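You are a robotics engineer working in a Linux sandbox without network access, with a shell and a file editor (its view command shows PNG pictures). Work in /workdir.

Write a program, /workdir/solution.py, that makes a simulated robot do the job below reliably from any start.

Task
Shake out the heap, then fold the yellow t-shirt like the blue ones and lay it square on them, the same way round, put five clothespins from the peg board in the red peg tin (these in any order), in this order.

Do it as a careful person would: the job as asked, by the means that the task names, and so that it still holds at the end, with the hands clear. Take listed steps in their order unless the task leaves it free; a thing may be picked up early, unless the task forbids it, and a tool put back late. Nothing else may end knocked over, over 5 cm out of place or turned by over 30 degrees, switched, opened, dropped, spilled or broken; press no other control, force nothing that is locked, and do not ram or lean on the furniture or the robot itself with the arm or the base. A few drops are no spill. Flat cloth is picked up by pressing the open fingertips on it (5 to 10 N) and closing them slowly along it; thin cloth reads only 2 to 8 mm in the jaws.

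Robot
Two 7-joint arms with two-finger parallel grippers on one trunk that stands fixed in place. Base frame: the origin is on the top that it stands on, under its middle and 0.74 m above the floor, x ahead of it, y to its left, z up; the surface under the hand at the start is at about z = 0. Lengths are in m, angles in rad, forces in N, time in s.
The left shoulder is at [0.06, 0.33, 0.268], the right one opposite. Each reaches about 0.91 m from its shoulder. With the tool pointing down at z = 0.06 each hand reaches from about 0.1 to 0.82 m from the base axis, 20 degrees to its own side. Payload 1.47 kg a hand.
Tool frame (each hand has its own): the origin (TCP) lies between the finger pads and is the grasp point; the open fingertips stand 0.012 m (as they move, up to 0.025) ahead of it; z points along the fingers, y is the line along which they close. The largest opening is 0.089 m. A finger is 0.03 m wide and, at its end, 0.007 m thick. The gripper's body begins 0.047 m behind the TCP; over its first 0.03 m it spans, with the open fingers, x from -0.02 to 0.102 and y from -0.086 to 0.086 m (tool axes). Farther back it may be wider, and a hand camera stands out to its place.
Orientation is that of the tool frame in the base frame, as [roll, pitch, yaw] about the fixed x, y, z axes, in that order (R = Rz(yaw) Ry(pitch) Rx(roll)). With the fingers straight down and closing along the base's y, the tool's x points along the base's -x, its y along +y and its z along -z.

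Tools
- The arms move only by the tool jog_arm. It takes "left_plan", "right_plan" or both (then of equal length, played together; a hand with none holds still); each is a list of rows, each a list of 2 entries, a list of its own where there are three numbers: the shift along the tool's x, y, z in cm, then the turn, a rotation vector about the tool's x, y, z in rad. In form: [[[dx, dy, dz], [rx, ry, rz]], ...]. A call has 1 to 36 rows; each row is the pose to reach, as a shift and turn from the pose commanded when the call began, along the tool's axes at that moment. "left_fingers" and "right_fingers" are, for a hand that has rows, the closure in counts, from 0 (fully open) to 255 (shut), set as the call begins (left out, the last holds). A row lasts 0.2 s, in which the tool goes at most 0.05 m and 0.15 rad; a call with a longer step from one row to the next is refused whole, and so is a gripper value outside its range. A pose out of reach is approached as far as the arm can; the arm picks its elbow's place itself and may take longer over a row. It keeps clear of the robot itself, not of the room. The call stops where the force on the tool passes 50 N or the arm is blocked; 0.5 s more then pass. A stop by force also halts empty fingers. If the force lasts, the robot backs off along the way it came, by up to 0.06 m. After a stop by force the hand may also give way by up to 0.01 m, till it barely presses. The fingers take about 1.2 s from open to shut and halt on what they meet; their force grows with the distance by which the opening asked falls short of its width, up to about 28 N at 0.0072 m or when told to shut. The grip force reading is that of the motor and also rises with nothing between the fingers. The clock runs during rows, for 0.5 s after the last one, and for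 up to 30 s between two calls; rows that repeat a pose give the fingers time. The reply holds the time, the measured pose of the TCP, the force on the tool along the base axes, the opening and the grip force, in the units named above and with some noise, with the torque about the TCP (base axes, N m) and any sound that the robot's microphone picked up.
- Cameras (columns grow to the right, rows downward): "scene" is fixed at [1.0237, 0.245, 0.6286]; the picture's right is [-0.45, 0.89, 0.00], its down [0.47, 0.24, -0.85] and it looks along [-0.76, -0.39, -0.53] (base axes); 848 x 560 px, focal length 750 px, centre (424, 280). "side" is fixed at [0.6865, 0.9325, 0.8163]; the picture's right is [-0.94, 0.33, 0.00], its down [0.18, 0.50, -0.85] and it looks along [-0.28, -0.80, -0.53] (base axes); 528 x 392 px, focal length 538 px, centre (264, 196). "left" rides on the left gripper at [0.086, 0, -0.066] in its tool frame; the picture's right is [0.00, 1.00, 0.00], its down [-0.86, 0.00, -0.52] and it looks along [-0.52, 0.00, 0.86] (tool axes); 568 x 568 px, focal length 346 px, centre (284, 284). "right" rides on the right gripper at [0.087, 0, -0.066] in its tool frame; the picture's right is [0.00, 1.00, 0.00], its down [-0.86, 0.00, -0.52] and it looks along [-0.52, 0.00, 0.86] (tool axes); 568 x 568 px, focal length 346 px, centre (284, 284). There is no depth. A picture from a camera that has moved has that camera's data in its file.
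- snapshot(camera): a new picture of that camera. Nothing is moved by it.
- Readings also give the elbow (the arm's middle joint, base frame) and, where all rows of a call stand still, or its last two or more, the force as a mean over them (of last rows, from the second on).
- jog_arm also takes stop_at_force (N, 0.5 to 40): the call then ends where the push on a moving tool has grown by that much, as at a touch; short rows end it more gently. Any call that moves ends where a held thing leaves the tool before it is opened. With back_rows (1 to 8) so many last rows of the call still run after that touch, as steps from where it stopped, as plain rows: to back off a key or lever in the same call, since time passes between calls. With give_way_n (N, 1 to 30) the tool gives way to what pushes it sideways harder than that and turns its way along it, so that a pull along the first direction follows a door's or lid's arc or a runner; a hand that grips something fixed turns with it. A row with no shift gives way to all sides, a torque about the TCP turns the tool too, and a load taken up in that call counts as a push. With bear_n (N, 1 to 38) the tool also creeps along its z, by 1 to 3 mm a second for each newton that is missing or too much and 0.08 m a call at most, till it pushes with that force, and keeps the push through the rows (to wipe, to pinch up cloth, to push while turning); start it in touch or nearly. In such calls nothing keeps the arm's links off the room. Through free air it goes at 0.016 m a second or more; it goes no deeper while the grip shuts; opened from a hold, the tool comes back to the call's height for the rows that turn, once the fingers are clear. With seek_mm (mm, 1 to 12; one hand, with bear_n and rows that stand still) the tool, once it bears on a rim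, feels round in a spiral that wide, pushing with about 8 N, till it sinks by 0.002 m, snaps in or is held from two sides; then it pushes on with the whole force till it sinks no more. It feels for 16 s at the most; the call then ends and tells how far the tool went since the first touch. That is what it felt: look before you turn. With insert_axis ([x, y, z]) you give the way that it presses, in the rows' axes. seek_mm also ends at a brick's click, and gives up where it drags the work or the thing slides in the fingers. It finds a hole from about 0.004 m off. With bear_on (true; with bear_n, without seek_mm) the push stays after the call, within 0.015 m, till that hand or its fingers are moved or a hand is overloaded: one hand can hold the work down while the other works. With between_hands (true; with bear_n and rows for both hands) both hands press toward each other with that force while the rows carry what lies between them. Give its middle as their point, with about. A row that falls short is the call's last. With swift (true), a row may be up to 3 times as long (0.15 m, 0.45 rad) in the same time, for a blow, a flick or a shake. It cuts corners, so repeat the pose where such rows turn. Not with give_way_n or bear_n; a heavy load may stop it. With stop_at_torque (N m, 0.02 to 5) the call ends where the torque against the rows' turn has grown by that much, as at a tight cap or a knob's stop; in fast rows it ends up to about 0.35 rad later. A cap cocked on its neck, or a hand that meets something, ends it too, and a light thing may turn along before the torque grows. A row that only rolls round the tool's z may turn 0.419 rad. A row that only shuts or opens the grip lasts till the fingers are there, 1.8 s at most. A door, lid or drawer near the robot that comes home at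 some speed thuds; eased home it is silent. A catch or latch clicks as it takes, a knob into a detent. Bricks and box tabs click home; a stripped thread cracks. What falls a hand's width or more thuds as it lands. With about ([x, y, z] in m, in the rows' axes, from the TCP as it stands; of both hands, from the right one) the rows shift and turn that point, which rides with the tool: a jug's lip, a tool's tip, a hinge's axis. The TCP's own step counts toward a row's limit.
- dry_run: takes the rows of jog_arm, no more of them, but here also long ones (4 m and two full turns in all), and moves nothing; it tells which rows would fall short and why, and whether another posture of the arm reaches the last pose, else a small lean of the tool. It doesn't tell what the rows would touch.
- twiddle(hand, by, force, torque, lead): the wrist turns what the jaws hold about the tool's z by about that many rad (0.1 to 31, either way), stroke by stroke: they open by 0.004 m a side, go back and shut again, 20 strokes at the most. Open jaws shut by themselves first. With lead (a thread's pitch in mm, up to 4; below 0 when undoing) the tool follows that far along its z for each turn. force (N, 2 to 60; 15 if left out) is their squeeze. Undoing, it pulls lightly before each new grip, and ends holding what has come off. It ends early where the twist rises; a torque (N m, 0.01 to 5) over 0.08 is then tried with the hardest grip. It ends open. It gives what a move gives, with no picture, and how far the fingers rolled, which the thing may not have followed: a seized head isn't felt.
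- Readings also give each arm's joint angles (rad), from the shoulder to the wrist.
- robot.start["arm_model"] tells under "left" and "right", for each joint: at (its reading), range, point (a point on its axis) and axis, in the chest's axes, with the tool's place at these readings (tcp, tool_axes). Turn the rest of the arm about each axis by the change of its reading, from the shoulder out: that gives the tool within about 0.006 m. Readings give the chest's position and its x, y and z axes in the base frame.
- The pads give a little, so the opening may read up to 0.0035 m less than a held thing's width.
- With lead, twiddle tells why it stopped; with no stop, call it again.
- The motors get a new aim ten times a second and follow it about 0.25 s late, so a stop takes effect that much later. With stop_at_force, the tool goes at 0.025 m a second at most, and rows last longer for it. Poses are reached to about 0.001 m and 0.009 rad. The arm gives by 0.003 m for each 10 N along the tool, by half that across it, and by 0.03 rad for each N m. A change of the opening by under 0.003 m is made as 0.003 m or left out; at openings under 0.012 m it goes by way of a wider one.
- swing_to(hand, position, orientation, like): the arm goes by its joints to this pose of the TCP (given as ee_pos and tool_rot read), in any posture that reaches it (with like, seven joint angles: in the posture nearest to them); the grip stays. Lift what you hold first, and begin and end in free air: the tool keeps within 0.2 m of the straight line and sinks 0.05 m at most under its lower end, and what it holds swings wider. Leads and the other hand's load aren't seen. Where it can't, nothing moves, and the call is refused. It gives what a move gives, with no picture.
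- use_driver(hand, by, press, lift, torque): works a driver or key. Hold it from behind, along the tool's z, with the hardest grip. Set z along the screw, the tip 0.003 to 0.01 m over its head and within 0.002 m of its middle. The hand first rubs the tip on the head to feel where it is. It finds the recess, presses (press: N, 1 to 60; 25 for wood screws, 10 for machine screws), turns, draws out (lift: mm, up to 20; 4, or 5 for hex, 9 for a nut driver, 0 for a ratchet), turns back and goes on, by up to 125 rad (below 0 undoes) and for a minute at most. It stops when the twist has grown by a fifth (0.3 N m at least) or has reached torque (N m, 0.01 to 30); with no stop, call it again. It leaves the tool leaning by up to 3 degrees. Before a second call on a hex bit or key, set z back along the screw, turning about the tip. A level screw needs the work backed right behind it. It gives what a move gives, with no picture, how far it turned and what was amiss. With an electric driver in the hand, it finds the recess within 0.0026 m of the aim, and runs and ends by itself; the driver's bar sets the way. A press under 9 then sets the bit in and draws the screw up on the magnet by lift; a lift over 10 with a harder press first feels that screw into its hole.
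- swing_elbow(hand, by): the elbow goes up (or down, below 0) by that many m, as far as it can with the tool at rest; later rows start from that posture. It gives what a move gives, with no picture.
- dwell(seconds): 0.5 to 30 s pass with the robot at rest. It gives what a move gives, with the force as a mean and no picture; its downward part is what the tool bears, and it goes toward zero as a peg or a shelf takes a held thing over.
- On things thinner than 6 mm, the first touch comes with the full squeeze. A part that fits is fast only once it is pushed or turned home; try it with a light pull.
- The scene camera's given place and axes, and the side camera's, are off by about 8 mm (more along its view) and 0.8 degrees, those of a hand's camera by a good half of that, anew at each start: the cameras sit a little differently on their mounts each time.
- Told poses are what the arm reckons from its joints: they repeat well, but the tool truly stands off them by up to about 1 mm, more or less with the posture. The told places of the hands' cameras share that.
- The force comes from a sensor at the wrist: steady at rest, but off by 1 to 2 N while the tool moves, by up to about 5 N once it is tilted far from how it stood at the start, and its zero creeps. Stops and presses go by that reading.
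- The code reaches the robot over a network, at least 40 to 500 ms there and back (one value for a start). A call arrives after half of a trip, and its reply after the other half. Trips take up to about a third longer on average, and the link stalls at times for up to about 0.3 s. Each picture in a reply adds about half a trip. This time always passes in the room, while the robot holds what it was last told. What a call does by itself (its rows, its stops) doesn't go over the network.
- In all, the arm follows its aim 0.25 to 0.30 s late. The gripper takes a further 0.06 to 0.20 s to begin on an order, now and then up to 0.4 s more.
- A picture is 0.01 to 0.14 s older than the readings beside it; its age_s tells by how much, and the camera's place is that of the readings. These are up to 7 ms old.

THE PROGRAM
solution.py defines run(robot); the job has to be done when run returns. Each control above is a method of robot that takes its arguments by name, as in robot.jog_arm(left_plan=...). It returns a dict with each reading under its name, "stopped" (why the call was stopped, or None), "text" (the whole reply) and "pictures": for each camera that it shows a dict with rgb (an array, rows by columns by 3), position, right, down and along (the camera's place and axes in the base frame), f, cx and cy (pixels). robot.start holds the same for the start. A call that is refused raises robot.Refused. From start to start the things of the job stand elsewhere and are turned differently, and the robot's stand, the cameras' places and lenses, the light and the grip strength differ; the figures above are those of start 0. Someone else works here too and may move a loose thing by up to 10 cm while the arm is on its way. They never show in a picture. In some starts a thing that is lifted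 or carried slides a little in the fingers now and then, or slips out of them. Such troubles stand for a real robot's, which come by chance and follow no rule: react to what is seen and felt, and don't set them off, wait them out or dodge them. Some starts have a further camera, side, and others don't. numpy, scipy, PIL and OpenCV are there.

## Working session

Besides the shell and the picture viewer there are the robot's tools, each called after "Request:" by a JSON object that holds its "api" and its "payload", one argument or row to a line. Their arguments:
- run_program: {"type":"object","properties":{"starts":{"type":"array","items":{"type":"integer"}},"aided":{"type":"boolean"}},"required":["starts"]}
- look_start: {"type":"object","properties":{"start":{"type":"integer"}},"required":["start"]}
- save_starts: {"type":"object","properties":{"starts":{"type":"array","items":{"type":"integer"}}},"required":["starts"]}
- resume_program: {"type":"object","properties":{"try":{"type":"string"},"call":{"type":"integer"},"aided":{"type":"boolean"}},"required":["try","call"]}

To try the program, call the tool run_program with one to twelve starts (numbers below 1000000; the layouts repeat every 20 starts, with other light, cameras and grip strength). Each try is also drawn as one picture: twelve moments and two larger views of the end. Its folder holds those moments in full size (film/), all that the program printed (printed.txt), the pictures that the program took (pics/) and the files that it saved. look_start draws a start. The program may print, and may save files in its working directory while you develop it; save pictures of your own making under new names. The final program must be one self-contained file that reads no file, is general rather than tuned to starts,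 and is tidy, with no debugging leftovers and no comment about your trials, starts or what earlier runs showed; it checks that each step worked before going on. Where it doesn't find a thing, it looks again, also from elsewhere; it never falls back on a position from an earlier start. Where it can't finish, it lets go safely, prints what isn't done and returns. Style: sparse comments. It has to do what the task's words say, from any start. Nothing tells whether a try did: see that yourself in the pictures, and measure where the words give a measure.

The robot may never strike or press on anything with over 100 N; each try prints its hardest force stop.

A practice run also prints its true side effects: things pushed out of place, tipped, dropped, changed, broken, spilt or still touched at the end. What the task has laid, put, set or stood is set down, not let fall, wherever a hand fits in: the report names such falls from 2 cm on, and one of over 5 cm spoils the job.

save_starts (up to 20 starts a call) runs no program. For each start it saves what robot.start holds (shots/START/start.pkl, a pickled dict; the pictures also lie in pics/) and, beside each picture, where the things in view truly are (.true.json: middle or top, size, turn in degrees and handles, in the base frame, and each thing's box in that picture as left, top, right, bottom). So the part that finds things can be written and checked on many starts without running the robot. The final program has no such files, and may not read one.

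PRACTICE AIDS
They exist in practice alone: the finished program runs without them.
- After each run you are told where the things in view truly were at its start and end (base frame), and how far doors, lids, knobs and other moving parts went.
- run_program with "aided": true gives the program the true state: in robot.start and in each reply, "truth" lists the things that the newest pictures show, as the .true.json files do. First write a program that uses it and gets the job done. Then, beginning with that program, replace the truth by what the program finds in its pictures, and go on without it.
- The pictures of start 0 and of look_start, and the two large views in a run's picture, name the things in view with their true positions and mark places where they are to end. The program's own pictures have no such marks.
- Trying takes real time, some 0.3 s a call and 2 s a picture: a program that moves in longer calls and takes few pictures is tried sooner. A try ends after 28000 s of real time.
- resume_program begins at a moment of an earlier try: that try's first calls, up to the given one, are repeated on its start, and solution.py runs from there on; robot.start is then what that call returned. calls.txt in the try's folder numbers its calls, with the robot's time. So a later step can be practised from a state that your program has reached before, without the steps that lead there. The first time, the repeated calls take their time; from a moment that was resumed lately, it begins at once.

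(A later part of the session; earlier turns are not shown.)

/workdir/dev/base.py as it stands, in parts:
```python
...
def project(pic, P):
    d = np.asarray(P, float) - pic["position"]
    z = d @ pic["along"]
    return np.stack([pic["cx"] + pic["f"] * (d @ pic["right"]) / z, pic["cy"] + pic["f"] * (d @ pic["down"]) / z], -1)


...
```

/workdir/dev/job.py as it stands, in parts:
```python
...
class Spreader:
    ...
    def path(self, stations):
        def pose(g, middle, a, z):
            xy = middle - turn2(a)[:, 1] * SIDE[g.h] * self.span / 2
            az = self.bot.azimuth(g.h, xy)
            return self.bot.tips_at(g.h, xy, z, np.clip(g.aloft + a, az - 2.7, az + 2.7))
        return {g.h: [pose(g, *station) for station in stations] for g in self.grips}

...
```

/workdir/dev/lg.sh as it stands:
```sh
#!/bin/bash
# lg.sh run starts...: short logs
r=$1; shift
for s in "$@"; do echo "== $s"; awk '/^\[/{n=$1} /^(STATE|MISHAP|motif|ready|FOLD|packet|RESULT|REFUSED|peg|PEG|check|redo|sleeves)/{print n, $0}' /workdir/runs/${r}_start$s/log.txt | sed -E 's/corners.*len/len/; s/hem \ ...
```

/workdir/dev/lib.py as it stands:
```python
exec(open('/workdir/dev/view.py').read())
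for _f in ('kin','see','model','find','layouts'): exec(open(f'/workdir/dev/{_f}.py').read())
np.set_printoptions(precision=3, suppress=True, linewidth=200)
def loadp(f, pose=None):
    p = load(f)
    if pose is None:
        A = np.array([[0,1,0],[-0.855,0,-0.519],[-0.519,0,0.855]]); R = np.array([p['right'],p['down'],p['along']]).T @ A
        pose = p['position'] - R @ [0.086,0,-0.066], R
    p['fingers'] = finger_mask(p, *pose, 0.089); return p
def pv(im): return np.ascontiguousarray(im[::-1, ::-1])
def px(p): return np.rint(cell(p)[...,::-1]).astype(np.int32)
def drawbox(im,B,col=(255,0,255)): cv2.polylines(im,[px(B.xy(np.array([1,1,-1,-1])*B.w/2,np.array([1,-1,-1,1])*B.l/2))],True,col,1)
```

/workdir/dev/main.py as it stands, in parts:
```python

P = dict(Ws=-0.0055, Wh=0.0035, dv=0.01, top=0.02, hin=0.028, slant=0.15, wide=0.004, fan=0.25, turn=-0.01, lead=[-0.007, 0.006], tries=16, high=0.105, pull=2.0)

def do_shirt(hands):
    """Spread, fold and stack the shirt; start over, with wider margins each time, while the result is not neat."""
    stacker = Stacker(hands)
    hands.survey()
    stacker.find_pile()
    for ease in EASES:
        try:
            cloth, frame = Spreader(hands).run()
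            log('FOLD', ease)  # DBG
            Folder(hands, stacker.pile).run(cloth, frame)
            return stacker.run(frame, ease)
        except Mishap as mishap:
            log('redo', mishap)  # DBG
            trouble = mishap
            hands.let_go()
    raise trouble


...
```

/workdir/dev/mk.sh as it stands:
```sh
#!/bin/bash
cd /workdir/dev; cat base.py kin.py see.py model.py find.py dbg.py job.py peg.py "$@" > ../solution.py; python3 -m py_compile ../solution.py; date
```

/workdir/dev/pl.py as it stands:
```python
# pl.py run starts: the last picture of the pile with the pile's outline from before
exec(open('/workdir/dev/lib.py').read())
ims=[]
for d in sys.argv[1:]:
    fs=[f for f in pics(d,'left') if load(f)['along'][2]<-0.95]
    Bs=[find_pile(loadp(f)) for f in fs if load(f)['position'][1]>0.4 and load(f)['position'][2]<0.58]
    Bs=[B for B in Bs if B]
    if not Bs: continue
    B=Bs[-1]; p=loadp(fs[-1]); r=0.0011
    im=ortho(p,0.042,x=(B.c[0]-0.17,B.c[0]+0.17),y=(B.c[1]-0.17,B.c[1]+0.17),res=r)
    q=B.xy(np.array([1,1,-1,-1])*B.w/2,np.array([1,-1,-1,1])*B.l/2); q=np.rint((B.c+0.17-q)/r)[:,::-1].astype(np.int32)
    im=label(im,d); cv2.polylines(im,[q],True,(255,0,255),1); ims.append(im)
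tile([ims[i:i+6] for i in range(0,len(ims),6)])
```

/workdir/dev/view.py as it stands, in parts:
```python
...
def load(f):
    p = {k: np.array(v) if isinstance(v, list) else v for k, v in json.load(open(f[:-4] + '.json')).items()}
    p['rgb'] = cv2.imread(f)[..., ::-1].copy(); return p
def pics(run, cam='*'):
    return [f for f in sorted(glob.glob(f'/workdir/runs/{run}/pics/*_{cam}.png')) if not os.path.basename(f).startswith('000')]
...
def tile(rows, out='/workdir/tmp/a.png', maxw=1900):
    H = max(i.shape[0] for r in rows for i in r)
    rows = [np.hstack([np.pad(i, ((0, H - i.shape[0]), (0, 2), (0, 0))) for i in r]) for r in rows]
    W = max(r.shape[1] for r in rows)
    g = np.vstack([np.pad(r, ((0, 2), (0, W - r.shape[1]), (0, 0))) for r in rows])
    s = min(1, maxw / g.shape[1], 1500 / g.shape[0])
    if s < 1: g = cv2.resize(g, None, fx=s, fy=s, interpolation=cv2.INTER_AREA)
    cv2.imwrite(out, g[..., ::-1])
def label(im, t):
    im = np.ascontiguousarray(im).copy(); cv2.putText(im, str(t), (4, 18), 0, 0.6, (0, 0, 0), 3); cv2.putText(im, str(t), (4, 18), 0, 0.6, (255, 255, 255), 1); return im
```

```bash
cd /workdir/dev && sed -i 's/    for ease in EASES:/    EASES = P["eases"]  # DBG\n    for ease in EASES:/; s/pull=2.0)/pull=2.0, eases=(0, 0.002), pegs=True)/' main.py && ./mk.sh main.py && grep -n "snapshot.*left\|^FOLD" ../runs/027_start8/log.txt | cut -c1-60 | tr '\n' ' ' | sed 's/snapshot real=[0-9]* t=None camera=left//g'; echo; timeout 500 python3 fake.py 027_start8 1-10 108 127-300 2>&1 | tail; grep -v "^\[\|^      " ../tmp/log.txt | cut -c1-200 | head -50
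```

```text
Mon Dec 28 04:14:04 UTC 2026
10:[5]  13:[7]  18:[9]  22:[11]  27:[13]  54:[24]  81:[35]  133:[51]  181:[66]  229:[81]  268:[92]  318:[107]  325:FOLD 345:[117]  366:[126]  387:[135]  408:[144]  447:[156]  453:[158]  474:[168]  480:[170]  503:[180]  
Not done: the yellow shirt is not folded and stacked, and the clothespins are not in the tin (the shirt could not be spread out).
offset left [-0.003  0.005]
pile [0.548 0.517] 26.6 0.187 0.23
flatfit 0.474
STATE None flat False score 0.84 area 0.068 hem None corners [None, None, ([0.226, 0.126]), ([0.226, 0.126])] len 0.453 up False 
pinch [('left', ([0.239, 0.135]), (-0.97), 0, (0.04))]
site [0.22 0.1 ] 0.3 clear 0.084 score 0.07
flatfit 0.246
STATE tip flat False score 0.47 area 0.035 hem False corners [None, None, None, None] len 0.253 up True 
pinch [('left', ([0.392, 0.096]), (0.69), 0, (0.07))]
site [0.22 0.1 ] 0.3 clear 0.084 score 0.07
flatfit 0.13
STATE tip flat False score 0.26 area 0.018 hem False corners [None, None, None, None] len 0.236 up True 
pinch [('left', ([0.389, 0.09 ]), (0.64), 0, (0.06))]
site [0.29 0.05] 0.5 clear 0.037 score 0.032
flatfit 0.249
STATE tip flat False score 0.47 area 0.035 hem False corners [None, None, None, None] len 0.256 up True 
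pinch [('left', ([0.537, 0.195]), (1.21), 0, (0.07))]
site [0.21 0.09] 0.1 clear 0.032 score 0.025
flatfit 0.291
STATE tip flat False score 0.53 area 0.041 hem False corners [None, None, None, None] len 0.274 up True 
pinch [('left', ([0.538, 0.528]), (0.4), 0, 0)]
site [0.29 0.06] 0.5 clear 0.02 score 0.015
flatfit 0.291
STATE tip flat False score 0.53 area 0.041 hem False corners [None, None, None, None] len 0.274 up True 
pinch [('left', ([0.538, 0.528]), (0.4), 0, 0)]
site [0.29 0.06] 0.5 clear 0.02 score 0.015
flatfit 0.291
STATE tip flat False score 0.53 area 0.041 hem False corners [None, None, None, None] len 0.274 up True 
pinch [('left', ([0.538, 0.528]), (0.4), 0, 0)]
site [0.29 0.06] 0.5 clear 0.02 score 0.015
flatfit 0.291
STATE tip flat False score 0.53 area 0.041 hem False corners [None, None, None, None] len 0.274 up True 
pinch [('left', ([0.538, 0.528]), (0.4), 0, 0)]
site [0.29 0.06] 0.5 clear 0.02 score 0.015
flatfit 0.291
STATE tip flat False score 0.53 area 0.041 hem False corners [None, None, None, None] len 0.274 up True 
pinch [('left', ([0.538, 0.528]), (0.4), 0, 0)]
site [0.29 0.06] 0.5 clear 0.02 score 0.015
flatfit 0.291
STATE tip flat False score 0.53 area 0.041 hem False corners [None, None, None, None] len 0.274 up True 
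pinch [('left', ([0.538, 0.528]), (0.4), 0, 0)]
site [0.29 0.06] 0.5 clear 0.02 score 0.015
flatfit 0.291
STATE tip flat False score 0.53 area 0.041 hem False corners [None, None, None, None] len 0.274 up True 
pinch [('left', ([0.538, 0.528]), (0.4), 0, 0)]
site [0.29 0.06] 0.5 clear 0.02 score 0.015
flatfit 0.291
STATE tip flat False score 0.53 area 0.041 hem False corners [None, None, None, None] len 0.274 up True 
pinch [('left', ([0.538, 0.528]), (0.4), 0, 0)]
site [0.29 0.06] 0.5 clear 0.02 score 0.015
```

```bash
cd /workdir/dev && timeout 500 python3 fake.py 027_start8 1-10 107-170 168-180 2>&1 | tail -5; grep -v "^\[\|^      " ../tmp/log.txt | cut -c1-200 | head -36
```

```text
Not done: the yellow shirt is not folded and stacked, and the clothespins are not in the tin (the blue pile was not found).
offset left [-0.003  0.005]
```

```bash
cd /workdir/dev && timeout 500 python3 fake.py 027_start8 1-11 107-180 2>&1 | tail -5; grep -v "^\[\|^      " ../tmp/log.txt | cut -c1-200 | head -36
```

```text
Not done: the yellow shirt is not folded and stacked, and the clothespins are not in the tin (the shirt could not be spread out).
offset left [-0.003  0.005]
pile [0.554 0.524] 26.6 0.189 0.228
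flatfit 0.967
STATE None flat True score 0.97 area 0.145 hem (([0.216, 0.052]), ([0.268, 0.36 ])) corners [([0.608, 0.396]), ([ 0.52, -0.08]), ([0.268, 0.36 ]), ([0.216, 0.052])] len 0.522 up False 
ready hem 0.312 length 0.428 width 0.318 reach 0.67
FOLD 0
side -1 False -0.159 0.04
pinch [('left', ([0.307, 0.349]), (-0.16), 0, (0.08))]
side -1 False -0.082 0.042
side -1 True -0.234 0.287
pinch [('left', ([0.563, 0.381]), (-0.66), -0.5, (0.16))]
side -1 True -0.087 0.4
side 1 False 0.16 0.038
pinch [('left', ([0.255, 0.049]), (-0.16), 0, (0.04))]
side 1 False 0.09 0.042
side 1 True 0.229 0.278
pinch [('left', ([ 0.481, -0.059]), (-0.16), 0, (0.03))]
side 1 True 0.092 0.399
strip [((-0.052), (0.084)), ((-0.059), (0.084)), ((-0.066), (0.085)), ((-0.072), (0.088)), ((-0.076), (0.088)), ((-0.079), (0.088)), ((-0.078), (0.085)), ((-0.083), (0.087)), ((-0.085), (0.089))] 
half 0.074 collar 0.345 hem -0.088 shoulders [(0.34), (0.329)]
pinch [('left', ([0.661, 0.212]), (1.6), 0, (0.23)), ('right', ([0.632, 0.068]), (-1.85), 0, (0.26))]
packet [0.313 0.178] -3.9 size 0.171 0.201 outer 0.175 0.208 fill 0.958 out 0.006 motif 0.0042 [0.    0.053] creases 0.043 
redo the folded shirt has not the size of the blue ones
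flatfit 0.13
STATE None flat False score 0.26 area 0.018 hem False corners [None, None, None, None] len 0.236 up True 
pinch [('left', ([0.389, 0.09 ]), (0.64), 0, (0.06))]
site [0.29 0.05] 0.5 clear 0.037 score 0.032
flatfit 0.249
STATE tip flat False score 0.47 area 0.035 hem False corners [None, None, None, None] len 0.256 up True 
pinch [('left', ([0.537, 0.195]), (1.21), 0, (0.07))]
site [0.21 0.09] 0.1 clear 0.032 score 0.025
flatfit 0.291
STATE tip flat False score 0.53 area 0.041 hem False corners [None, None, None, None] len 0.274 up True 
pinch [('left', ([0.538, 0.528]), (0.4), 0, 0)]
site [0.29 0.06] 0.5 clear 0.02 score 0.015
flatfit 0.291
```

```bash
cd /workdir/dev && sed -i 's/eases=(0, 0.002)/eases=(0.012,)/; s/pegs=True/pegs=False/' main.py && ./mk.sh main.py && timeout 500 python3 fake.py 027_start8 1-11 107-180 2>&1 | tail -5; grep -v "^\[\|^      " ../tmp/log.txt | cut -c1-200 | tail -8;  sed -i 's/eases=(0.012,)/eases=(0, 0.002)/; s/pegs=False/pegs=True/' main.py && ./mk.sh main.py
```

```text
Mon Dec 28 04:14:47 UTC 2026
Done.
packet [0.313 0.178] -3.9 size 0.171 0.201 outer 0.175 0.208 fill 0.958 out 0.006 motif 0.0042 [0.    0.053] creases 0.043 
pile [0.554 0.524] 26.6 0.189 0.229
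packet [0.426 0.226] 26.6 size 0.172 0.202 outer 0.176 0.209 fill 0.96 out 0.007 motif 0.0042 [-0.     0.054] creases 0.055 
pile [0.554 0.524] 26.6 0.189 0.228
pinch [('left', ([0.473, 0.323]), (-0.45), 0, (0.02))]
tow [0.46  0.296] [0.49  0.429] [0.59  0.603] turn -0.01
packet [0.551 0.531] 18.6 size 0.174 0.203 outer 0.183 0.21 fill 0.96 out 0.007 motif 0.0042 [-0.013  0.062] creases 0.043 
RESULT off [-0.007 -0.   ] turn -8.0 edges [-0.009 -0.007  0.01  -0.004] blue 0.0 the folded shirt has not the size of the blue ones
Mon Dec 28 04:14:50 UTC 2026
```

Request:
{"api": "run_program", "payload": {
  "starts": [101,105,106,109,110]
}}

```text
start 101: the program ran to its end; ended at 933 s after 505 calls; force stops 0; side effects: none; picture: runs/028_start101/film.png
truly, at the start (base frame, m): yellow t-shirt middle [0.549, 0.137, 0.032], its own corners (two of the hem, then the upper outer ends) [[0.545, 0.216, 0.001], [0.553, 0.144, 0.001], [0.451, 0.087, 0.001], [0.626, 0.192, 0.001]], the middle of its top edge [0.526, 0.052, 0.006], 21% lying open; clothespin middle [0.636, -0.166, 0.016], turned -171.0 degrees; peg tin top [0.337, -0.141, 0.004], turned 96.0 degrees; clothespin middle [0.653, -0.306, 0.016], turned -173.0 degrees; clothespin middle [0.651, -0.353, 0.016], turned 1.0 degrees; clothespin middle [0.647, -0.212, 0.016], turned -178.0 degrees; clothespin middle [0.645, -0.259, 0.016], turned 6.0 degrees; washing tub middle [0.363, -0.327, 0.035], turned -2.0 degrees; peg board middle [0.647, -0.259, 0.004], turned -175.0 degrees; red peg tin middle [0.337, -0.141, 0.025], turned 96.0 degrees
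truly, at the end (base frame, m): yellow t-shirt middle [0.548, 0.552, 0.054], its own corners (two of the hem, then the upper outer ends) [[0.484, 0.472, 0.051], [0.465, 0.575, 0.056], [0.517, 0.514, 0.054], [0.584, 0.465, 0.056]], the middle of its top edge [0.443, 0.507, 0.043], 30% lying open; clothespin middle [0.357, -0.14, 0.012], turned -85.0 degrees; peg tin top [0.337, -0.141, 0.004], turned 96.0 degrees; clothespin middle [0.318, -0.143, 0.012], turned -83.0 degrees; clothespin middle [0.34, -0.142, 0.012], turned 95.0 degrees; clothespin middle [0.353, -0.13, 0.028], turned -61.0 degrees; clothespin middle [0.324, -0.149, 0.028], turned 119.0 degrees; washing tub middle [0.363, -0.327, 0.035], turned -2.0 degrees; red peg tin middle [0.337, -0.141, 0.025], turned 96.0 degrees; peg board middle [0.647, -0.259, 0.004], turned -175.0 degrees; folded blue t-shirt middle [0.536, 0.545, 0.031], turned 111.0 degrees; folded blue t-shirt middle [0.533, 0.551, 0.01], turned 109.0 degrees
Done.

start 105: the program ran to its end; ended at 407 s after 261 calls; force stops 0; side effects: none; picture: runs/028_start105/film.png
truly, at the start (base frame, m): yellow t-shirt middle [0.549, 0.137, 0.032], its own corners (two of the hem, then the upper outer ends) [[0.545, 0.216, 0.001], [0.553, 0.144, 0.001], [0.451, 0.087, 0.001], [0.626, 0.192, 0.001]], the middle of its top edge [0.526, 0.052, 0.006], 21% lying open; clothespin middle [0.626, -0.115, 0.016], turned -173.0 degrees; peg tin top [0.381, -0.093, 0.004], turned 68.0 degrees; clothespin middle [0.634, -0.303, 0.016], turned -1.0 degrees; clothespin middle [0.632, -0.209, 0.016], turned 4.0 degrees; clothespin middle [0.638, -0.256, 0.016], turned -175.0 degrees; clothespin middle [0.635, -0.162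, 0.016], turned 180.0 degrees; red peg tin middle [0.381, -0.093, 0.025], turned 68.0 degrees; washing tub middle [0.345, -0.329, 0.035], turned -1.0 degrees
truly, at the end (base frame, m): yellow t-shirt middle [0.496, 0.531, 0.054], its own corners (two of the hem, then the upper outer ends) [[0.456, 0.453, 0.051], [0.436, 0.525, 0.051], [0.488, 0.509, 0.055], [0.531, 0.458, 0.052]], the middle of its top edge [0.385, 0.479, 0.043], 31% lying open; clothespin middle [0.399, -0.102, 0.012], turned -112.0 degrees; peg tin top [0.381, -0.093, 0.004], turned 68.0 degrees; clothespin middle [0.367, -0.086, 0.012], turned -112.0 degrees; clothespin middle [0.384, -0.095, 0.012], turned 68.0 degrees; clothespin middle [0.401, -0.093, 0.028], turned -89.0 degrees; clothespin middle [0.367, -0.095, 0.028], turned 92.0 degrees; washing tub middle [0.345, -0.329, 0.035], turned -1.0 degrees; red peg tin middle [0.381, -0.093, 0.025], turned 68.0 degrees; peg board middle [0.634, -0.209, 0.004], turned -177.0 degrees; folded blue t-shirt middle [0.491, 0.522, 0.031], turned 121.0 degrees; folded blue t-shirt middle [0.489, 0.533, 0.01], turned 119.0 degrees
Done.

start 106: the program ran to its end; ended at 866 s after 468 calls; force stops 0; side effects: none; picture: runs/028_start106/film.png
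truly, at the start (base frame, m): yellow t-shirt middle [0.549, 0.137, 0.032], its own corners (two of the hem, then the upper outer ends) [[0.545, 0.216, 0.001], [0.553, 0.144, 0.001], [0.451, 0.087, 0.001], [0.626, 0.192, 0.001]], the middle of its top edge [0.526, 0.052, 0.006], 21% lying open; clothespin middle [0.624, -0.168, 0.016], turned -172.0 degrees; peg tin top [0.349, -0.115, 0.004], turned 77.0 degrees; clothespin middle [0.662, -0.352, 0.016], turned 16.0 degrees; clothespin middle [0.646, -0.308, 0.016], turned 9.0 degrees; clothespin middle [0.642, -0.26, 0.016], turned -167.0 degrees; clothespin middle [0.628, -0.215, 0.016], turned 14.0 degrees; red peg tin middle [0.349, -0.115, 0.025], turned 77.0 degrees
truly, at the end (base frame, m): yellow t-shirt middle [0.58, 0.527, 0.053], its own corners (two of the hem, then the upper outer ends) [[0.537, 0.46, 0.052], [0.504, 0.533, 0.05], [0.55, 0.493, 0.06], [0.606, 0.459, 0.057]], the middle of its top edge [0.47, 0.467, 0.037], 32% lying open; clothespin middle [0.37, -0.118, 0.012], turned -104.0 degrees; peg tin top [0.349, -0.115, 0.004], turned 77.0 degrees; clothespin middle [0.332, -0.109, 0.012], turned 76.0 degrees; clothespin middle [0.348, -0.112, 0.012], turned -103.0 degrees; clothespin middle [0.368, -0.109, 0.028], turned 100.0 degrees; clothespin middle [0.333, -0.115, 0.028], turned 101.0 degrees; washing tub middle [0.385, -0.32, 0.035], turned 2.0 degrees; red peg tin middle [0.349, -0.115, 0.025], turned 77.0 degrees; peg board middle [0.64, -0.261, 0.004], turned 12.0 degrees; folded blue t-shirt middle [0.573, 0.531, 0.031], turned 115.0 degrees
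Done.

start 109: the program ran to its end; ended at 729 s after 391 calls; force stops 0; side effects: none; picture: runs/028_start109/film.png
truly, at the start (base frame, m): yellow t-shirt middle [0.549, 0.137, 0.032], its own corners (two of the hem, then the upper outer ends) [[0.545, 0.216, 0.001], [0.553, 0.144, 0.001], [0.451, 0.087, 0.001], [0.626, 0.192, 0.001]], the middle of its top edge [0.526, 0.052, 0.006], 21% lying open; clothespin middle [0.622, -0.185, 0.016], turned -163.0 degrees; peg tin top [0.374, -0.113, 0.004], turned 89.0 degrees; clothespin middle [0.643, -0.277, 0.016], turned 14.0 degrees; clothespin middle [0.639, -0.23, 0.016], turned -170.0 degrees; clothespin middle [0.657, -0.322, 0.016], turned -165.0 degrees; clothespin middle [0.662, -0.369, 0.016], turned 9.0 degrees; red peg tin middle [0.374, -0.113, 0.025], turned 89.0 degrees
truly, at the end (base frame, m): yellow t-shirt middle [0.525, 0.45, 0.053], its own corners (two of the hem, then the upper outer ends) [[0.482, 0.379, 0.055], [0.466, 0.451, 0.055], [0.51, 0.436, 0.054], [0.604, 0.399, 0.051]], the middle of its top edge [0.406, 0.399, 0.043], 32% lying open; clothespin middle [0.399, -0.116, 0.012], turned -91.0 degrees; peg tin top [0.374, -0.113, 0.004], turned 89.0 degrees; clothespin middle [0.36, -0.114, 0.012], turned -90.0 degrees; clothespin middle [0.382, -0.116, 0.012], turned 88.0 degrees; clothespin middle [0.392, -0.107, 0.028], turned -67.0 degrees; clothespin middle [0.36, -0.12, 0.028], turned 113.0 degrees; washing tub middle [0.378, -0.314, 0.035], turned -1.0 degrees; red peg tin middle [0.374, -0.113, 0.025], turned 89.0 degrees; peg board middle [0.645, -0.276, 0.004], turned -167.0 degrees; folded blue t-shirt middle [0.504, 0.451, 0.031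], turned 112.0 degrees; folded blue t-shirt middle [0.502, 0.459, 0.01], turned 110.0 degrees
Done.

start 110: the program ran to its end; ended at 741 s after 413 calls; force stops 1, the hardest at 50 N; side effects: none; picture: runs/028_start110/film.png
truly, at the start (base frame, m): yellow t-shirt middle [0.553, 0.14, 0.035], its own corners (two of the hem, then the upper outer ends) [[0.597, 0.133, 0.001], [0.547, 0.113, 0.002], [0.437, 0.13, 0.001], [0.593, 0.198, 0.001]], the middle of its top edge [0.523, 0.14, 0.057], 18% lying open; clothespin middle [0.679, -0.135, 0.016], turned 163.0 degrees; peg tin top [0.363, -0.094, 0.004], turned 66.0 degrees; clothespin middle [0.634, -0.269, 0.016], turned 161.0 degrees; clothespin middle [0.647, -0.223, 0.016], turned -20.0 degrees; clothespin middle [0.669, -0.182, 0.016], turned 156.0 degrees; clothespin middle [0.611, -0.31, 0.016], turned -25.0 degrees; red peg tin middle [0.363, -0.094, 0.025], turned 66.0 degrees; washing tub middle [0.346, -0.326, 0.035], turned 4.0 degrees; peg board middle [0.649, -0.224, 0.004], turned 159.0 degrees
truly, at the end (base frame, m): yellow t-shirt middle [0.556, 0.449, 0.054], its own corners (two of the hem, then the upper outer ends) [[0.497, 0.403, 0.05], [0.487, 0.523, 0.048], [0.527, 0.472, 0.046], [0.541, 0.335, 0.04]], the middle of its top edge [0.439, 0.498, 0.043], 31% lying open; clothespin middle [0.679, -0.135, 0.016], turned 163.0 degrees; peg tin top [0.363, -0.094, 0.004], turned 66.0 degrees; clothespin middle [0.634, -0.269, 0.016], turned 161.0 degrees; clothespin middle [0.647, -0.223, 0.016], turned -20.0 degrees; clothespin middle [0.669, -0.182, 0.016], turned 156.0 degrees; clothespin middle [0.611, -0.31, 0.016], turned -25.0 degrees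; washing tub middle [0.346, -0.326, 0.035], turned 4.0 degrees; red peg tin middle [0.363, -0.094, 0.025], turned 66.0 degrees; peg board middle [0.649, -0.224, 0.004], turned 159.0 degrees; folded blue t-shirt middle [0.54, 0.45, 0.031], turned 85.0 degrees; folded blue t-shirt middle [0.542, 0.463, 0.01], turned 82.0 degrees
Not done: the yellow shirt is not folded and stacked, and the clothespins are not in the tin (the folded shirt does not lie square on the pile).
```

```bash
cd /workdir/dev && W=170 ./lg.sh 028 101 105 106 109 110 | grep -v "peg\|motif [0-9.]* yellow\|check stretch" ; python3 pl.py 028_start101 028_start105 028_start106 028_start109 028_start110
```

```text
== 101
[13] None score 0.43 area 0.03 hem False len 0.243 up False 
[24] tip score 0.76 area 0.062 hem False len 0.496 up True 
[40] ends score 0.95 area 0.096 hem None len 0.512 up True 
[59] sleeves score 0.94 area 0.097 hem YES len 0.489 up False 
[75] None flat True score 0.89 area 0.132 hem YES len 0.477 up True 
[90] None score 0.85 area 0.08 hem YES len 0.413 up False 
[105] None score 0.78 area 0.066 hem YES len 0.394 up False 
[122] None flat True score 0.93 area 0.142 hem YES len 0.512 up True 
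[136] None score 0.84 area 0.072 hem YES len 0.402 up False 
[147] tip score 0.88 area 0.084 hem None len 0.5 up False 
[163] sleeves score 0.94 area 0.105 hem None len 0.514 up True 
[174] tip score 0.75 area 0.064 hem False len 0.491 up False 
[192] ends score 0.86 area 0.082 hem YES len 0.501 up False 
[218] None score 0.94 area 0.093 hem None len 0.522 up False 
[236] sleeves score 0.97 area 0.103 hem YES len 0.5 up False 
[252] None flat True score 0.93 area 0.139 hem YES len 0.493 up True 
[265] redo the shirt could not be spread out
[268] None score 0.82 area 0.074 hem False len 0.415 up False 
[280] tip score 0.73 area 0.056 hem False len 0.476 up False 
[295] ends flat True score 0.82 area 0.12 hem YES len 0.508 up True 
[310] None flat True score 0.87 area 0.132 hem YES len 0.483 up False 
[310] ready hem 0.305 length 0.439 width 0.315 reach 0.664
[323] None flat True score 0.9 area 0.134 hem YES len 0.511 up False 
[323] ready hem 0.306 length 0.43 width 0.317 reach 0.662
[338] None flat True score 0.92 area 0.136 hem YES len 0.513 up False 
[338] ready hem 0.314 length 0.427 width 0.317 reach 0.669
[338] sleeves [([-0.239,  0.324]), ([0.183, 0.284])]
[349] stretch flat True score 0.95 area 0.142 hem YES len 0.519 up False 
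[349] ready hem 0.314 length 0.415 width 0.319 reach 0.665
[349] FOLD 0.002
[400] packet [0.286 0.178] -4.9 size 0.191 0.214 outer 0.194 0.22 fill 0.959 out 0.005 motif 0.0042 [0.006 0.041] creases 0.027 
[412] packet [0.385 0.254] 20.1 size 0.191 0.216 outer 0.193 0.225 fill 0.958 out 0.006 motif 0.0042 [0.006 0.043] creases 0.045 
[425] packet [0.541 0.552] 20.2 size 0.201 0.216 outer 0.204 0.223 fill 0.952 out 0.006 motif 0.0042 [-0.003  0.05 ] creases 0.054 
[425] RESULT off [-0.003  0.005] turn -0.5 edges [ 0.005 -0.001  0.008 -0.006] blue 0.0 None
== 105
[13] None score 0.42 area 0.03 hem False len 0.244 up False 
[25] tip score 0.75 area 0.062 hem False len 0.498 up True 
[44] ends score 0.95 area 0.096 hem None len 0.511 up True 
[62] sleeves score 0.93 area 0.098 hem YES len 0.481 up False 
[80] None score 0.78 area 0.067 hem YES len 0.388 up False 
[96] None flat True score 0.95 area 0.141 hem YES len 0.508 up False 
[96] ready hem 0.315 length 0.436 width 0.316 reach 0.705
[96] sleeves [([-0.232,  0.313]), ([0.197, 0.3  ])]
[108] stretch flat True score 0.92 area 0.135 hem YES len 0.502 up False 
[108] ready hem 0.313 length 0.409 width 0.316 reach 0.691
[108] FOLD 0
[158] packet [0.301 0.226] -10.1 size 0.192 0.221 outer 0.197 0.234 fill 0.943 out 0.011 motif 0.0041 [0.002 0.032] creases 0.045 
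[169] packet [0.394 0.207] 30.0 size 0.192 0.22 outer 0.195 0.232 fill 0.947 out 0.009 motif 0.0038 [0.002 0.036] creases 0.057 
[181] packet [0.489 0.527] 29.5 size 0.2 0.226 outer 0.204 0.24 fill 0.944 out 0.008 motif 0.004 [-0.005  0.043] creases 0.052 
[181] RESULT off [-0.004 -0.004] turn -1.5 edges [ 0.006 -0.004  0.01   0.012] blue 0.0 None
== 106
[13] None score 0.42 area 0.029 hem False len 0.241 up False 
[24] tip score 0.71 area 0.055 hem False len 0.491 up False 
[43] ends score 0.95 area 0.095 hem None len 0.516 up True 
[62] sleeves score 0.92 area 0.096 hem YES len 0.48 up False 
[78] None score 0.74 area 0.059 hem YES len 0.374 up False 
[95] None flat True score 0.95 area 0.139 hem YES len 0.503 up False 
[95] ready hem 0.312 length 0.426 width 0.314 reach 0.687
[95] sleeves [([-0.197,  0.34 ]), ([0.239, 0.309])]
[107] stretch flat True score 0.94 area 0.137 hem YES len 0.506 up False 
[107] ready hem 0.31 length 0.412 width 0.312 reach 0.709
[107] FOLD 0
[157] packet [0.294 0.207] -0.2 size 0.185 0.213 outer 0.19 0.229 fill 0.958 out 0.009 motif 0.0039 [0.002 0.041] creases 0.057 
[169] packet [0.439 0.232] 25.4 size 0.186 0.217 outer 0.192 0.231 fill 0.952 out 0.008 motif 0.0038 [0.002 0.042] creases 0.069 
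[181] packet [0.572 0.533] 27.0 size 0.199 0.217 outer 0.207 0.228 fill 0.944 out 0.009 motif 0.0041 [-0.003  0.046] creases 0.094 
[181] RESULT off [ 0.    -0.002] turn 1.0 edges [ 0.009 -0.007  0.005  0.004] blue 0.0 the folded shirt is not smooth
[181] redo the folded shirt is not smooth
[186] None score 0.61 area 0.05 hem False len 0.296 up True 
[199] tip score 0.72 area 0.056 hem False len 0.436 up True 
[217] ends score 0.85 area 0.072 hem YES len 0.464 up True 
[239] None score 0.8 area 0.063 hem YES len 0.414 up False 
[255] None flat True score 0.88 area 0.13 hem None len 0.48 up False 
[271] sleeves score 0.95 area 0.103 hem YES len 0.489 up False 
[288] None flat True score 0.87 area 0.131 hem YES len 0.486 up False 
[288] ready hem 0.306 length 0.434 width 0.313 reach 0.667
[301] None flat True score 0.93 area 0.137 hem YES len 0.506 up False 
[301] ready hem 0.304 length 0.428 width 0.318 reach 0.67
[301] sleeves [([-0.228,  0.327]), ([0.216, 0.279])]
[313] stretch flat True score 0.91 area 0.132 hem YES len 0.508 up False 
[313] ready hem 0.311 length 0.401 width 0.317 reach 0.677
[313] FOLD 0.002
[362] packet [0.287 0.188] -1.1 size 0.19 0.223 outer 0.194 0.229 fill 0.942 out 0.006 motif 0.0038 [0.007 0.038] creases 0.039 
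[375] packet [0.432 0.225] 26.9 size 0.191 0.222 outer 0.196 0.229 fill 0.941 out 0.005 motif 0.0037 [0.007 0.04 ] creases 0.057 
[387] packet [0.568 0.527] 26.5 size 0.196 0.228 outer 0.202 0.238 fill 0.951 out 0.009 motif 0.0041 [0.004 0.043] creases 0.036 
[387] RESULT off [ 0.004 -0.006] turn 1.0 edges [ 0.01  -0.006  0.002  0.016] blue 0.0 None
== 109
[11] None score 0.44 area 0.031 hem False len 0.247 up False 
[22] tip score 0.77 area 0.066 hem False len 0.497 up True 
[40] ends score 0.93 area 0.099 hem None len 0.512 up True 
[59] sleeves score 0.95 area 0.103 hem YES len 0.497 up False 
[74] None score 0.79 area 0.066 hem YES len 0.38 up False 
[90] None flat True score 0.94 area 0.147 hem YES len 0.517 up False 
[90] ready hem 0.321 length 0.437 width 0.323 reach 0.67
[90] sleeves [([-0.198,  0.337]), ([0.244, 0.328])]
[102] stretch flat True score 0.96 area 0.145 hem YES len 0.52 up False 
[102] ready hem 0.317 length 0.428 width 0.322 reach 0.689
[102] FOLD 0
[150] packet [0.331 0.191] -1.2 size 0.203 0.216 outer 0.206 0.226 fill 0.955 out 0.009 motif 0.0032 [0.001 0.046] creases 0.064 
[150] redo the folded shirt does not show its chest in the middle
[153] None score 0.54 area 0.044 hem False len 0.287 up True 
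[164] tip score 0.74 area 0.057 hem False len 0.361 up False 
[176] tip score 0.75 area 0.065 hem False len 0.514 up True 
[195] ends score 0.91 area 0.086 hem None len 0.518 up False 
[210] sleeves score 0.95 area 0.103 hem YES len 0.489 up False 
[226] None flat True score 0.9 area 0.138 hem YES len 0.488 up False 
[226] ready hem 0.309 length 0.441 width 0.314 reach 0.666
[226] sleeves [([-0.209,  0.287]), ([0.2  , 0.294])]
[237] stretch flat True score 0.91 area 0.136 hem YES len 0.505 up False 
[237] ready hem 0.308 length 0.41 width 0.321 reach 0.677
[237] FOLD 0.002
[286] packet [0.304 0.155] 3.6 size 0.198 0.228 outer 0.206 0.238 fill 0.94 out 0.009 motif 0.0038 [0.007 0.038] creases 0.055 
[298] packet [0.355 0.149] 20.4 size 0.198 0.23 outer 0.205 0.241 fill 0.943 out 0.007 motif 0.0039 [0.007 0.041] creases 0.059 
[311] packet [0.513 0.444] 28.9 size 0.205 0.234 outer 0.215 0.242 fill 0.951 out 0.007 motif 0.0043 [0.002 0.045] creases 0.04 
[311] RESULT off [0.01  0.002] turn 6.0 edges [0.021 0.003 0.006 0.009] blue 0.0 the folded shirt has not the size of the blue ones
== 110
[11] None score 0.34 area 0.024 hem False len 0.223 up False 
[22] tip score 0.6 area 0.043 hem False len 0.389 up False 
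[34] tip score 0.86 area 0.08 hem None len 0.483 up False 
[49] sleeves score 0.93 area 0.105 hem YES len 0.476 up False 
[67] None score 0.76 area 0.066 hem YES len 0.379 up False 
[83] None flat True score 0.93 area 0.136 hem YES len 0.507 up False 
[83] ready hem 0.317 length 0.421 width 0.314 reach 0.654
[83] sleeves [([-0.241,  0.309]), ([0.188, 0.254])]
[95] stretch flat True score 0.91 area 0.132 hem YES len 0.51 up False 
[95] ready hem 0.306 length 0.403 width 0.309 reach 0.656
[109] None flat True score 0.93 area 0.134 hem YES len 0.506 up False 
[109] ready hem 0.319 length 0.418 width 0.311 reach 0.674
[109] sleeves [([-0.239,  0.311]), ([0.19 , 0.265])]
[121] stretch flat True score 0.9 area 0.129 hem YES len 0.507 up False 
[121] ready hem 0.309 length 0.396 width 0.309 reach 0.674
[125] MISHAP stopped in row 4 (left hand): the force on the tool passed its limit at 50 N (the readings are from after the stop); the commanded pose is now the measured o
[129] None flat True score 0.89 area 0.128 hem YES len 0.494 up False 
[129] ready hem 0.309 length 0.395 width 0.309 reach 0.674
[129] sleeves [([-0.246,  0.307]), ([0.21 , 0.246])]
[140] stretch flat True score 0.88 area 0.126 hem YES len 0.495 up False 
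[140] ready hem 0.311 length 0.39 width 0.311 reach 0.671
[154] None flat True score 0.9 area 0.131 hem YES len 0.493 up False 
[154] ready hem 0.318 length 0.414 width 0.312 reach 0.67
[154] sleeves [([-0.184,  0.334]), ([0.196, 0.281])]
[166] stretch flat True score 0.92 area 0.133 hem YES len 0.495 up False 
[166] ready hem 0.31 length 0.409 width 0.309 reach 0.67
[166] FOLD 0
[214] packet [0.335 0.209] -11.6 size 0.188 0.216 outer 0.195 0.228 fill 0.933 out 0.01 motif 0.0038 [-0.001  0.034] creases 0.052 
[214] redo the folded shirt is not square
[217] None score 0.53 area 0.04 hem False len 0.275 up True 
[228] tip score 0.61 area 0.045 hem False len 0.332 up False 
[239] tip score 0.69 area 0.054 hem False len 0.489 up False 
[257] ends score 0.9 area 0.081 hem None len 0.502 up False 
[273] sleeves score 0.93 area 0.096 hem YES len 0.477 up False 
[289] None flat True score 0.91 area 0.132 hem YES len 0.5 up False 
[289] ready hem 0.305 length 0.419 width 0.311 reach 0.66
[289] sleeves [([-0.205,  0.298]), ([0.219, 0.329])]
[300] stretch flat True score 0.87 area 0.126 hem YES len 0.505 up False 
[300] ready hem 0.303 length 0.38 width 0.314 reach 0.679
[314] None flat True score 0.92 area 0.136 hem YES len 0.497 up False 
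[314] ready hem 0.31 length 0.43 width 0.313 reach 0.666
[314] sleeves [([-0.208,  0.289]), ([0.199, 0.354])]
[325] stretch flat True score 0.9 area 0.131 hem YES len 0.502 up False 
[325] ready hem 0.307 length 0.406 width 0.315 reach 0.668
[325] FOLD 0.002
[368] MISHAP the pinch caught no cloth
[386] packet [0.334 0.208] -24.3 size 0.182 0.217 outer 0.196 0.224 fill 0.931 out 0.01 motif 0.0038 [-0.012  0.04 ] creases 0.073 
[397] packet [0.272 0.263] -5.5 size 0.185 0.216 outer 0.198 0.222 fill 0.932 out 0.009 motif 0.0038 [-0.012  0.039] creases 0.074 
[410] packet [0.544 0.447] -5.0 size 0.211 0.219 outer 0.22 0.229 fill 0.923 out 0.007 motif 0.004 [-0.029  0.049] creases 0.091 
[410] RESULT off [0.004 0.002] turn 0.0 edges [ 0.023 -0.001  0.009  0.002] blue 0.0 the folded shirt has not the size of the blue ones
[410] redo the folded shirt does not lie square on the pile
```

View /workdir/tmp/a.png

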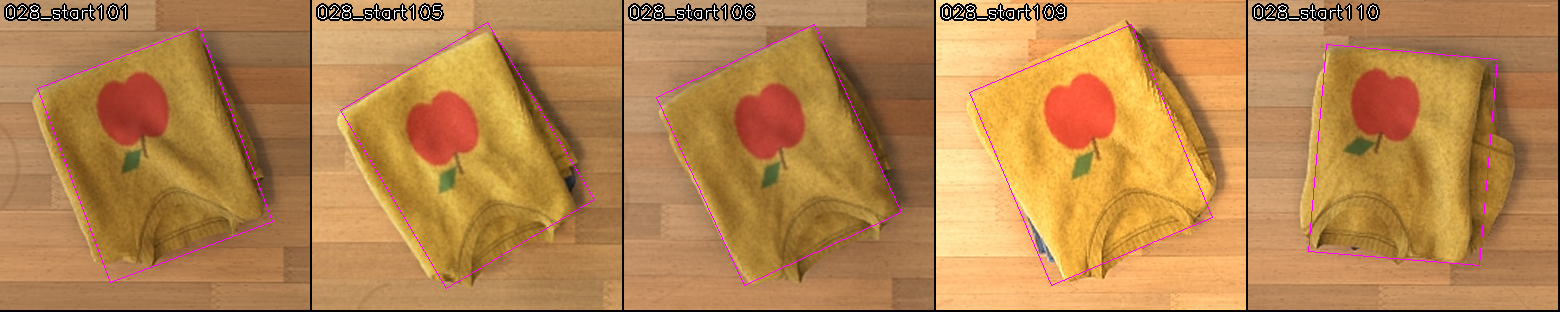

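```bash
cd /workdir/runs && sed -n '/^\[121\]/,/^\[127\]/p' 028_start110/log.txt | cut -c1-260; grep -h "^motif" 028_start1*/log.txt | tr '\n' ';'; echo; awk '/^\[/{n=$1} /^(motif|stretched|site)/{print n,$0}' 028_start101/log.txt | cut -c1-90 | head -40; grep -c swing_elbow 028*/log.txt; grep -h -B2 -A1 swing_elbow 028*/log.txt | cut -c1-200 | head -12
```

```text
[121] snapshot real=1053 t=None camera=left
flatfit 0.896
STATE stretch flat True score 0.9 area 0.129 hem (([0.26 , 0.058]), ([0.378, 0.344])) corners [([0.686, 0.332]), None, ([0.378, 0.344]), ([0.26 , 0.058])] len 0.507 up False 
ready hem 0.309 length 0.396 width 0.309 reach 0.674
pinch [('left', ([0.376, 0.325]), (-1.96), 0, (-0.0)), ('right', ([0.272, 0.073]), (1.18), 0, (-0.1))]
[122] jog_arm real=1057 t=223.2 swift=True left_plan=9 left_fingers=125 right_plan=9 right_fingers=125
      l p=[0.3763, 0.3259, 0.0811] o=0.0452 F=[-0.1, 0.4, 0.1] q=[0.761, -0.328, -0.805, 2.761, -0.396, 0.651, -1.663] ez=0.557
      r p=[0.2708, 0.0734, 0.0814] o=0.0447 F=[0.2, 1.4, 0.3] q=[0.106, 0.335, 0.995, 2.265, -0.422, 0.738, 0.216] ez=0.5349
[123] jog_arm real=1059 t=224.2 left_plan=2 right_plan=2
      l p=[0.3759, 0.3264, 0.0312] o=0.0452 F=[0.1, 0.4, -0.3] q=[0.892, -0.091, -0.92, 2.798, -0.187, 0.405, -1.82] ez=0.5628
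      r p=[0.2713, 0.0729, 0.0316] o=0.0447 F=[0.1, 0.7, 0.3] q=[0.23, 0.461, 0.843, 2.269, -0.585, 0.644, 0.325] ez=0.5149
[124] jog_arm real=1066 t=225.5 bear_n=7.2 left_plan=3 right_plan=3
      l p=[0.3787, 0.326, 0.0247] o=0.0455 F=[-0.1, -0.7, 5.1] q=[0.923, -0.042, -0.932, 2.798, -0.093, 0.361, -1.89] ez=0.562
      r p=[0.2727, 0.0733, 0.0258] o=0.0452 F=[0.2, -0.7, 6.3] q=[0.25, 0.473, 0.819, 2.265, -0.609, 0.63, 0.346] ez=0.5129
[125] jog_arm real=1074 t=226.8 bear_n=7.2 left_plan=4 left_fingers=255 right_plan=4 right_fingers=255 STOP:stopped in row 4 (left hand): the force on the tool passed its limit at 50 N (the readings are from after the stop); the commanded pose is now the measu
      l p=[0.3945, 0.3195, 0.0261] o=0.0177 F=[-0.6, -0.2, 4.2] q=[0.949, 0.023, -0.909, 2.74, 0.049, 0.386, -1.972] ez=0.5601
      r p=[0.2884, 0.068, 0.0277] o=0.0036 F=[-0.2, 0.6, 3.3] q=[0.225, 0.471, 0.812, 2.257, -0.606, 0.635, 0.309] ez=0.5131
      stops so far: 1, the hardest at 50 N | stopped in row 4 (left hand): the force on the tool passed its limit at 50 N (the readings are from after the stop); the commanded pose is now the measured one
MISHAP stopped in row 4 (left hand): the force on the tool passed its limit at 50 N (the readings are from after the stop); the commanded pose is now the measured one
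[126] jog_arm real=1086 t=228.6 left_plan=1 left_fingers=168 right_plan=1 right_fingers=168
      l p=[0.3947, 0.3201, 0.0268] o=0.0296 F=[-0.7, 0.6, 2.6] q=[0.948, 0.016, -0.911, 2.742, 0.042, 0.382, -1.97] ez=0.5599
      r p=[0.2879, 0.0683, 0.0277] o=0.0304 F=[-0.3, 1.9, 3.1] q=[0.225, 0.469, 0.812, 2.258, -0.607, 0.632, 0.309] ez=0.513
      stops so far: 1, the hardest at 50 N
[127] jog_arm real=1092 t=229.9 left_plan=3 right_plan=3
motif 0.0 yellow 0.61;motif 0.076 yellow 0.33;motif 0.0 yellow 0.6;motif 0.0 yellow 0.15;motif 0.0 yellow 0.15;motif 0.187 yellow 0.76;motif 0.0 yellow 1.0;motif 0.175 yellow 0.75;motif 0.0 yellow 1.0;motif 0.058 yellow 0.87;motif 0.0 yellow 0.95;motif 0.0 yellow 1.0;motif 0.203 yellow 0.49;motif 0.0 yellow 0.72;motif 0.0 yellow 0.55;motif 0.232 yellow 0.67;motif 0.0 yellow 0.98;motif 0.0 yellow 1.0;
[17] site [0.22 0.1 ] 0.3 clear 0.078 score 0.07
[33] stretched 0.493 2.65 slack 0.3 from 0.42
[35] site [0.27 0.25] -0.15 clear 0.054 score 0.046
[50] stretched 0.471 2.5 slack 0.25 from 0.398
[52] site [0.26 0.24] -0.08 clear 0.05 score 0.047
[67] stretched 0.291 2.45 slack 0.35 from 0.262
[70] motif 0.0 yellow 0.61
[70] site [0.27 0.18] -0.15 clear 0.057 score 0.048
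[83] stretched 0.292 3.15 slack 0.25 from 0.263
[85] site [0.37 0.2 ] 1.45 clear 0.05 score 0.035
[97] stretched 0.285 2.85 slack 0.15 from 0.256
[100] motif 0.076 yellow 0.33
[100] site [0.37 0.2 ] 1.45 clear 0.05 score 0.036
[113] stretched 0.284 3.85 slack 0.1 from 0.255
[116] motif 0.0 yellow 0.6
[116] site [0.27 0.18] -0.15 clear 0.057 score 0.048
[129] stretched 0.284 1.6 slack 0.2 from 0.277
[131] site [0.37 0.2 ] 1.45 clear 0.05 score 0.035
[140] site [0.22 0.1 ] 0.3 clear 0.078 score 0.07
[156] stretched 0.499 2.65 slack 0.2 from 0.426
[158] site [0.27 0.25] -0.15 clear 0.052 score 0.046
[167] site [0.22 0.1 ] 0.3 clear 0.078 score 0.07
[183] stretched 0.467 2.3 slack 0.2 from 0.416
[185] site [0.26 0.24] -0.08 clear 0.051 score 0.047
[210] stretched 0.508 1.75 slack 0.0 from 0.259
[213] motif 0.0 yellow 0.15
[213] site [0.28 0.23] -0.25 clear 0.046 score 0.034
[227] stretched 0.469 2.35 slack 0.0 from 0.418
[229] site [0.26 0.24] -0.08 clear 0.05 score 0.047
[244] stretched 0.314 3.45 slack 0.1 from 0.285
[247] motif 0.0 yellow 0.15
[247] site [0.27 0.18] -0.15 clear 0.058 score 0.048
[260] stretched 0.307 4.95 slack -0.05 from 0.278
[262] site [0.37 0.2 ] 1.45 clear 0.05 score 0.033
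[273] site [0.22 0.1 ] 0.3 clear 0.078 score 0.07
[288] stretched 0.451 2.05 slack 0.0 from 0.4
[290] site [0.29 0.24] -0.08 clear 0.05 score 0.048
[303] stretched 0.307 2.25 slack 0.25 from 0.278
[305] site [0.27 0.18] -0.15 clear 0.057 score 0.048
[316] stretched 0.285 1.65 slack 0.1 from 0.278
028_start101/log.txt:1
028_start105/log.txt:0
028_start106/log.txt:0
028_start109/log.txt:0
028_start110/log.txt:0
      l p=[0.5078, 0.2082, 0.0824] o=0.0452 F=[-0.6, -0.1, 0.4] q=[0.59, 0.215, -0.328, 2.25, 0.115, 0.691, -0.003] ez=0.544
      r p=[0.2562, 0.2561, 0.0812] o=0.0448 F=[-0.1, 0.0, 0.1] q=[-1.143, -1.031, 2.021, 1.487, 0.956, 1.234, 0.934] ez=0.3992
[107] swing_elbow real=955 t=195.0 hand=right by=0.2
      r p=[0.2569, 0.2562, 0.0815] o=0.0448 F=[0.4, -0.1, 0.0] q=[-1.649, -0.679, 2.829, 1.545, 0.234, 0.953, 1.299] ez=0.4649
```

```bash
cd /workdir/dev && cat at.py; N=8 R=0.003 python3 at.py 028_start101@59 028_start101@75 028_start101@90 028_start101@105 028_start101@122 028_start101@136 028_start101@192 028_start101@218 028_start101@236 028_start101@252 028_start101@268 028_start101@295 028_start101@310 028_start101@323 028_start101@338 028_start101@349
```

```text
# at.py run_start@call ...: plan views of the left picture taken at that call
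exec(open('/workdir/dev/lib.py').read())
import re
ims=[]
for a in sys.argv[1:]:
    d,n=a.split('@'); d='/workdir/runs/'+d
    fs=sorted(glob.glob(d+'/pics/*_left.png')); k=0
    for l in open(d+'/log.txt'):
        m=re.match(r'\[(\d+)\] snapshot.*camera=left',l)
        if m:
            if int(m.group(1))>int(n): break
            k+=1
    p=loadp(fs[k]); m=Cloth(p).centre; r=float(os.environ.get('R',0.3))
    ims.append(label(ortho(p,0.004,x=(m[0]-r,m[0]+r),y=(m[1]-r,m[1]+r),res=2*r/int(os.environ.get('S',400))),a))
n=int(os.environ.get('N',4))
tile([ims[i:i+n] for i in range(0,len(ims),n)])
```

View /workdir/tmp/a.png

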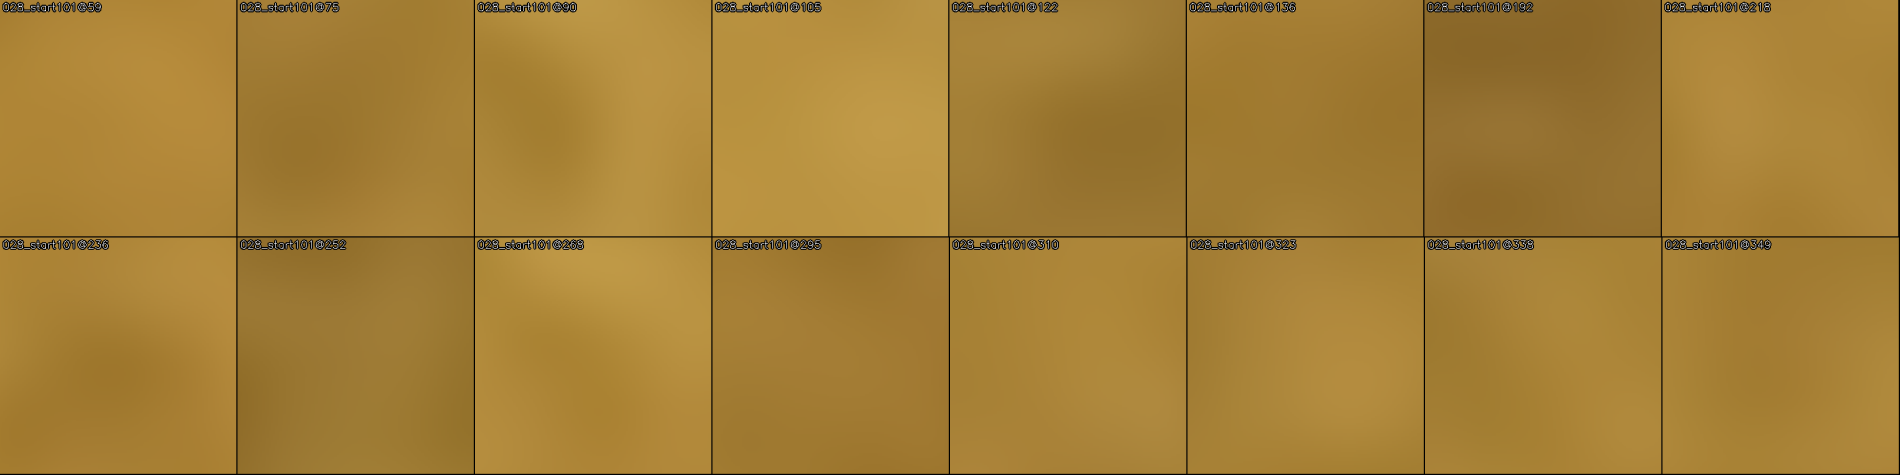

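```bash
cd /workdir/dev && cat > sc.py <<'EOF'
exec(open('/workdir/dev/lib.py').read())
ims=[]
for d in sys.argv[1:]:
    for f in pics(d,'scene'):
        p=load(f); im=p['rgb'].copy()
        q=project(p,[[0.45,0.17+a,0.54-b] for a,b in((-0.07,0.17),(0.07,0.17),(0.07,0.34),(-0.07,0.34))])
        cv2.polylines(im,[np.rint(q).astype(np.int32)],True,(255,0,255),2)
        ims.append(label(cv2.resize(im[:,100:750],None,fx=0.45,fy=0.45,interpolation=cv2.INTER_AREA),d[4:]+' '+os.path.basename(f)[:3]))
tile([ims[i:i+6] for i in range(0,len(ims),6)])
EOF
python3 sc.py 028_start101 028_start105 028_start106 028_start109 028_start110
```

```text
(no output)
```

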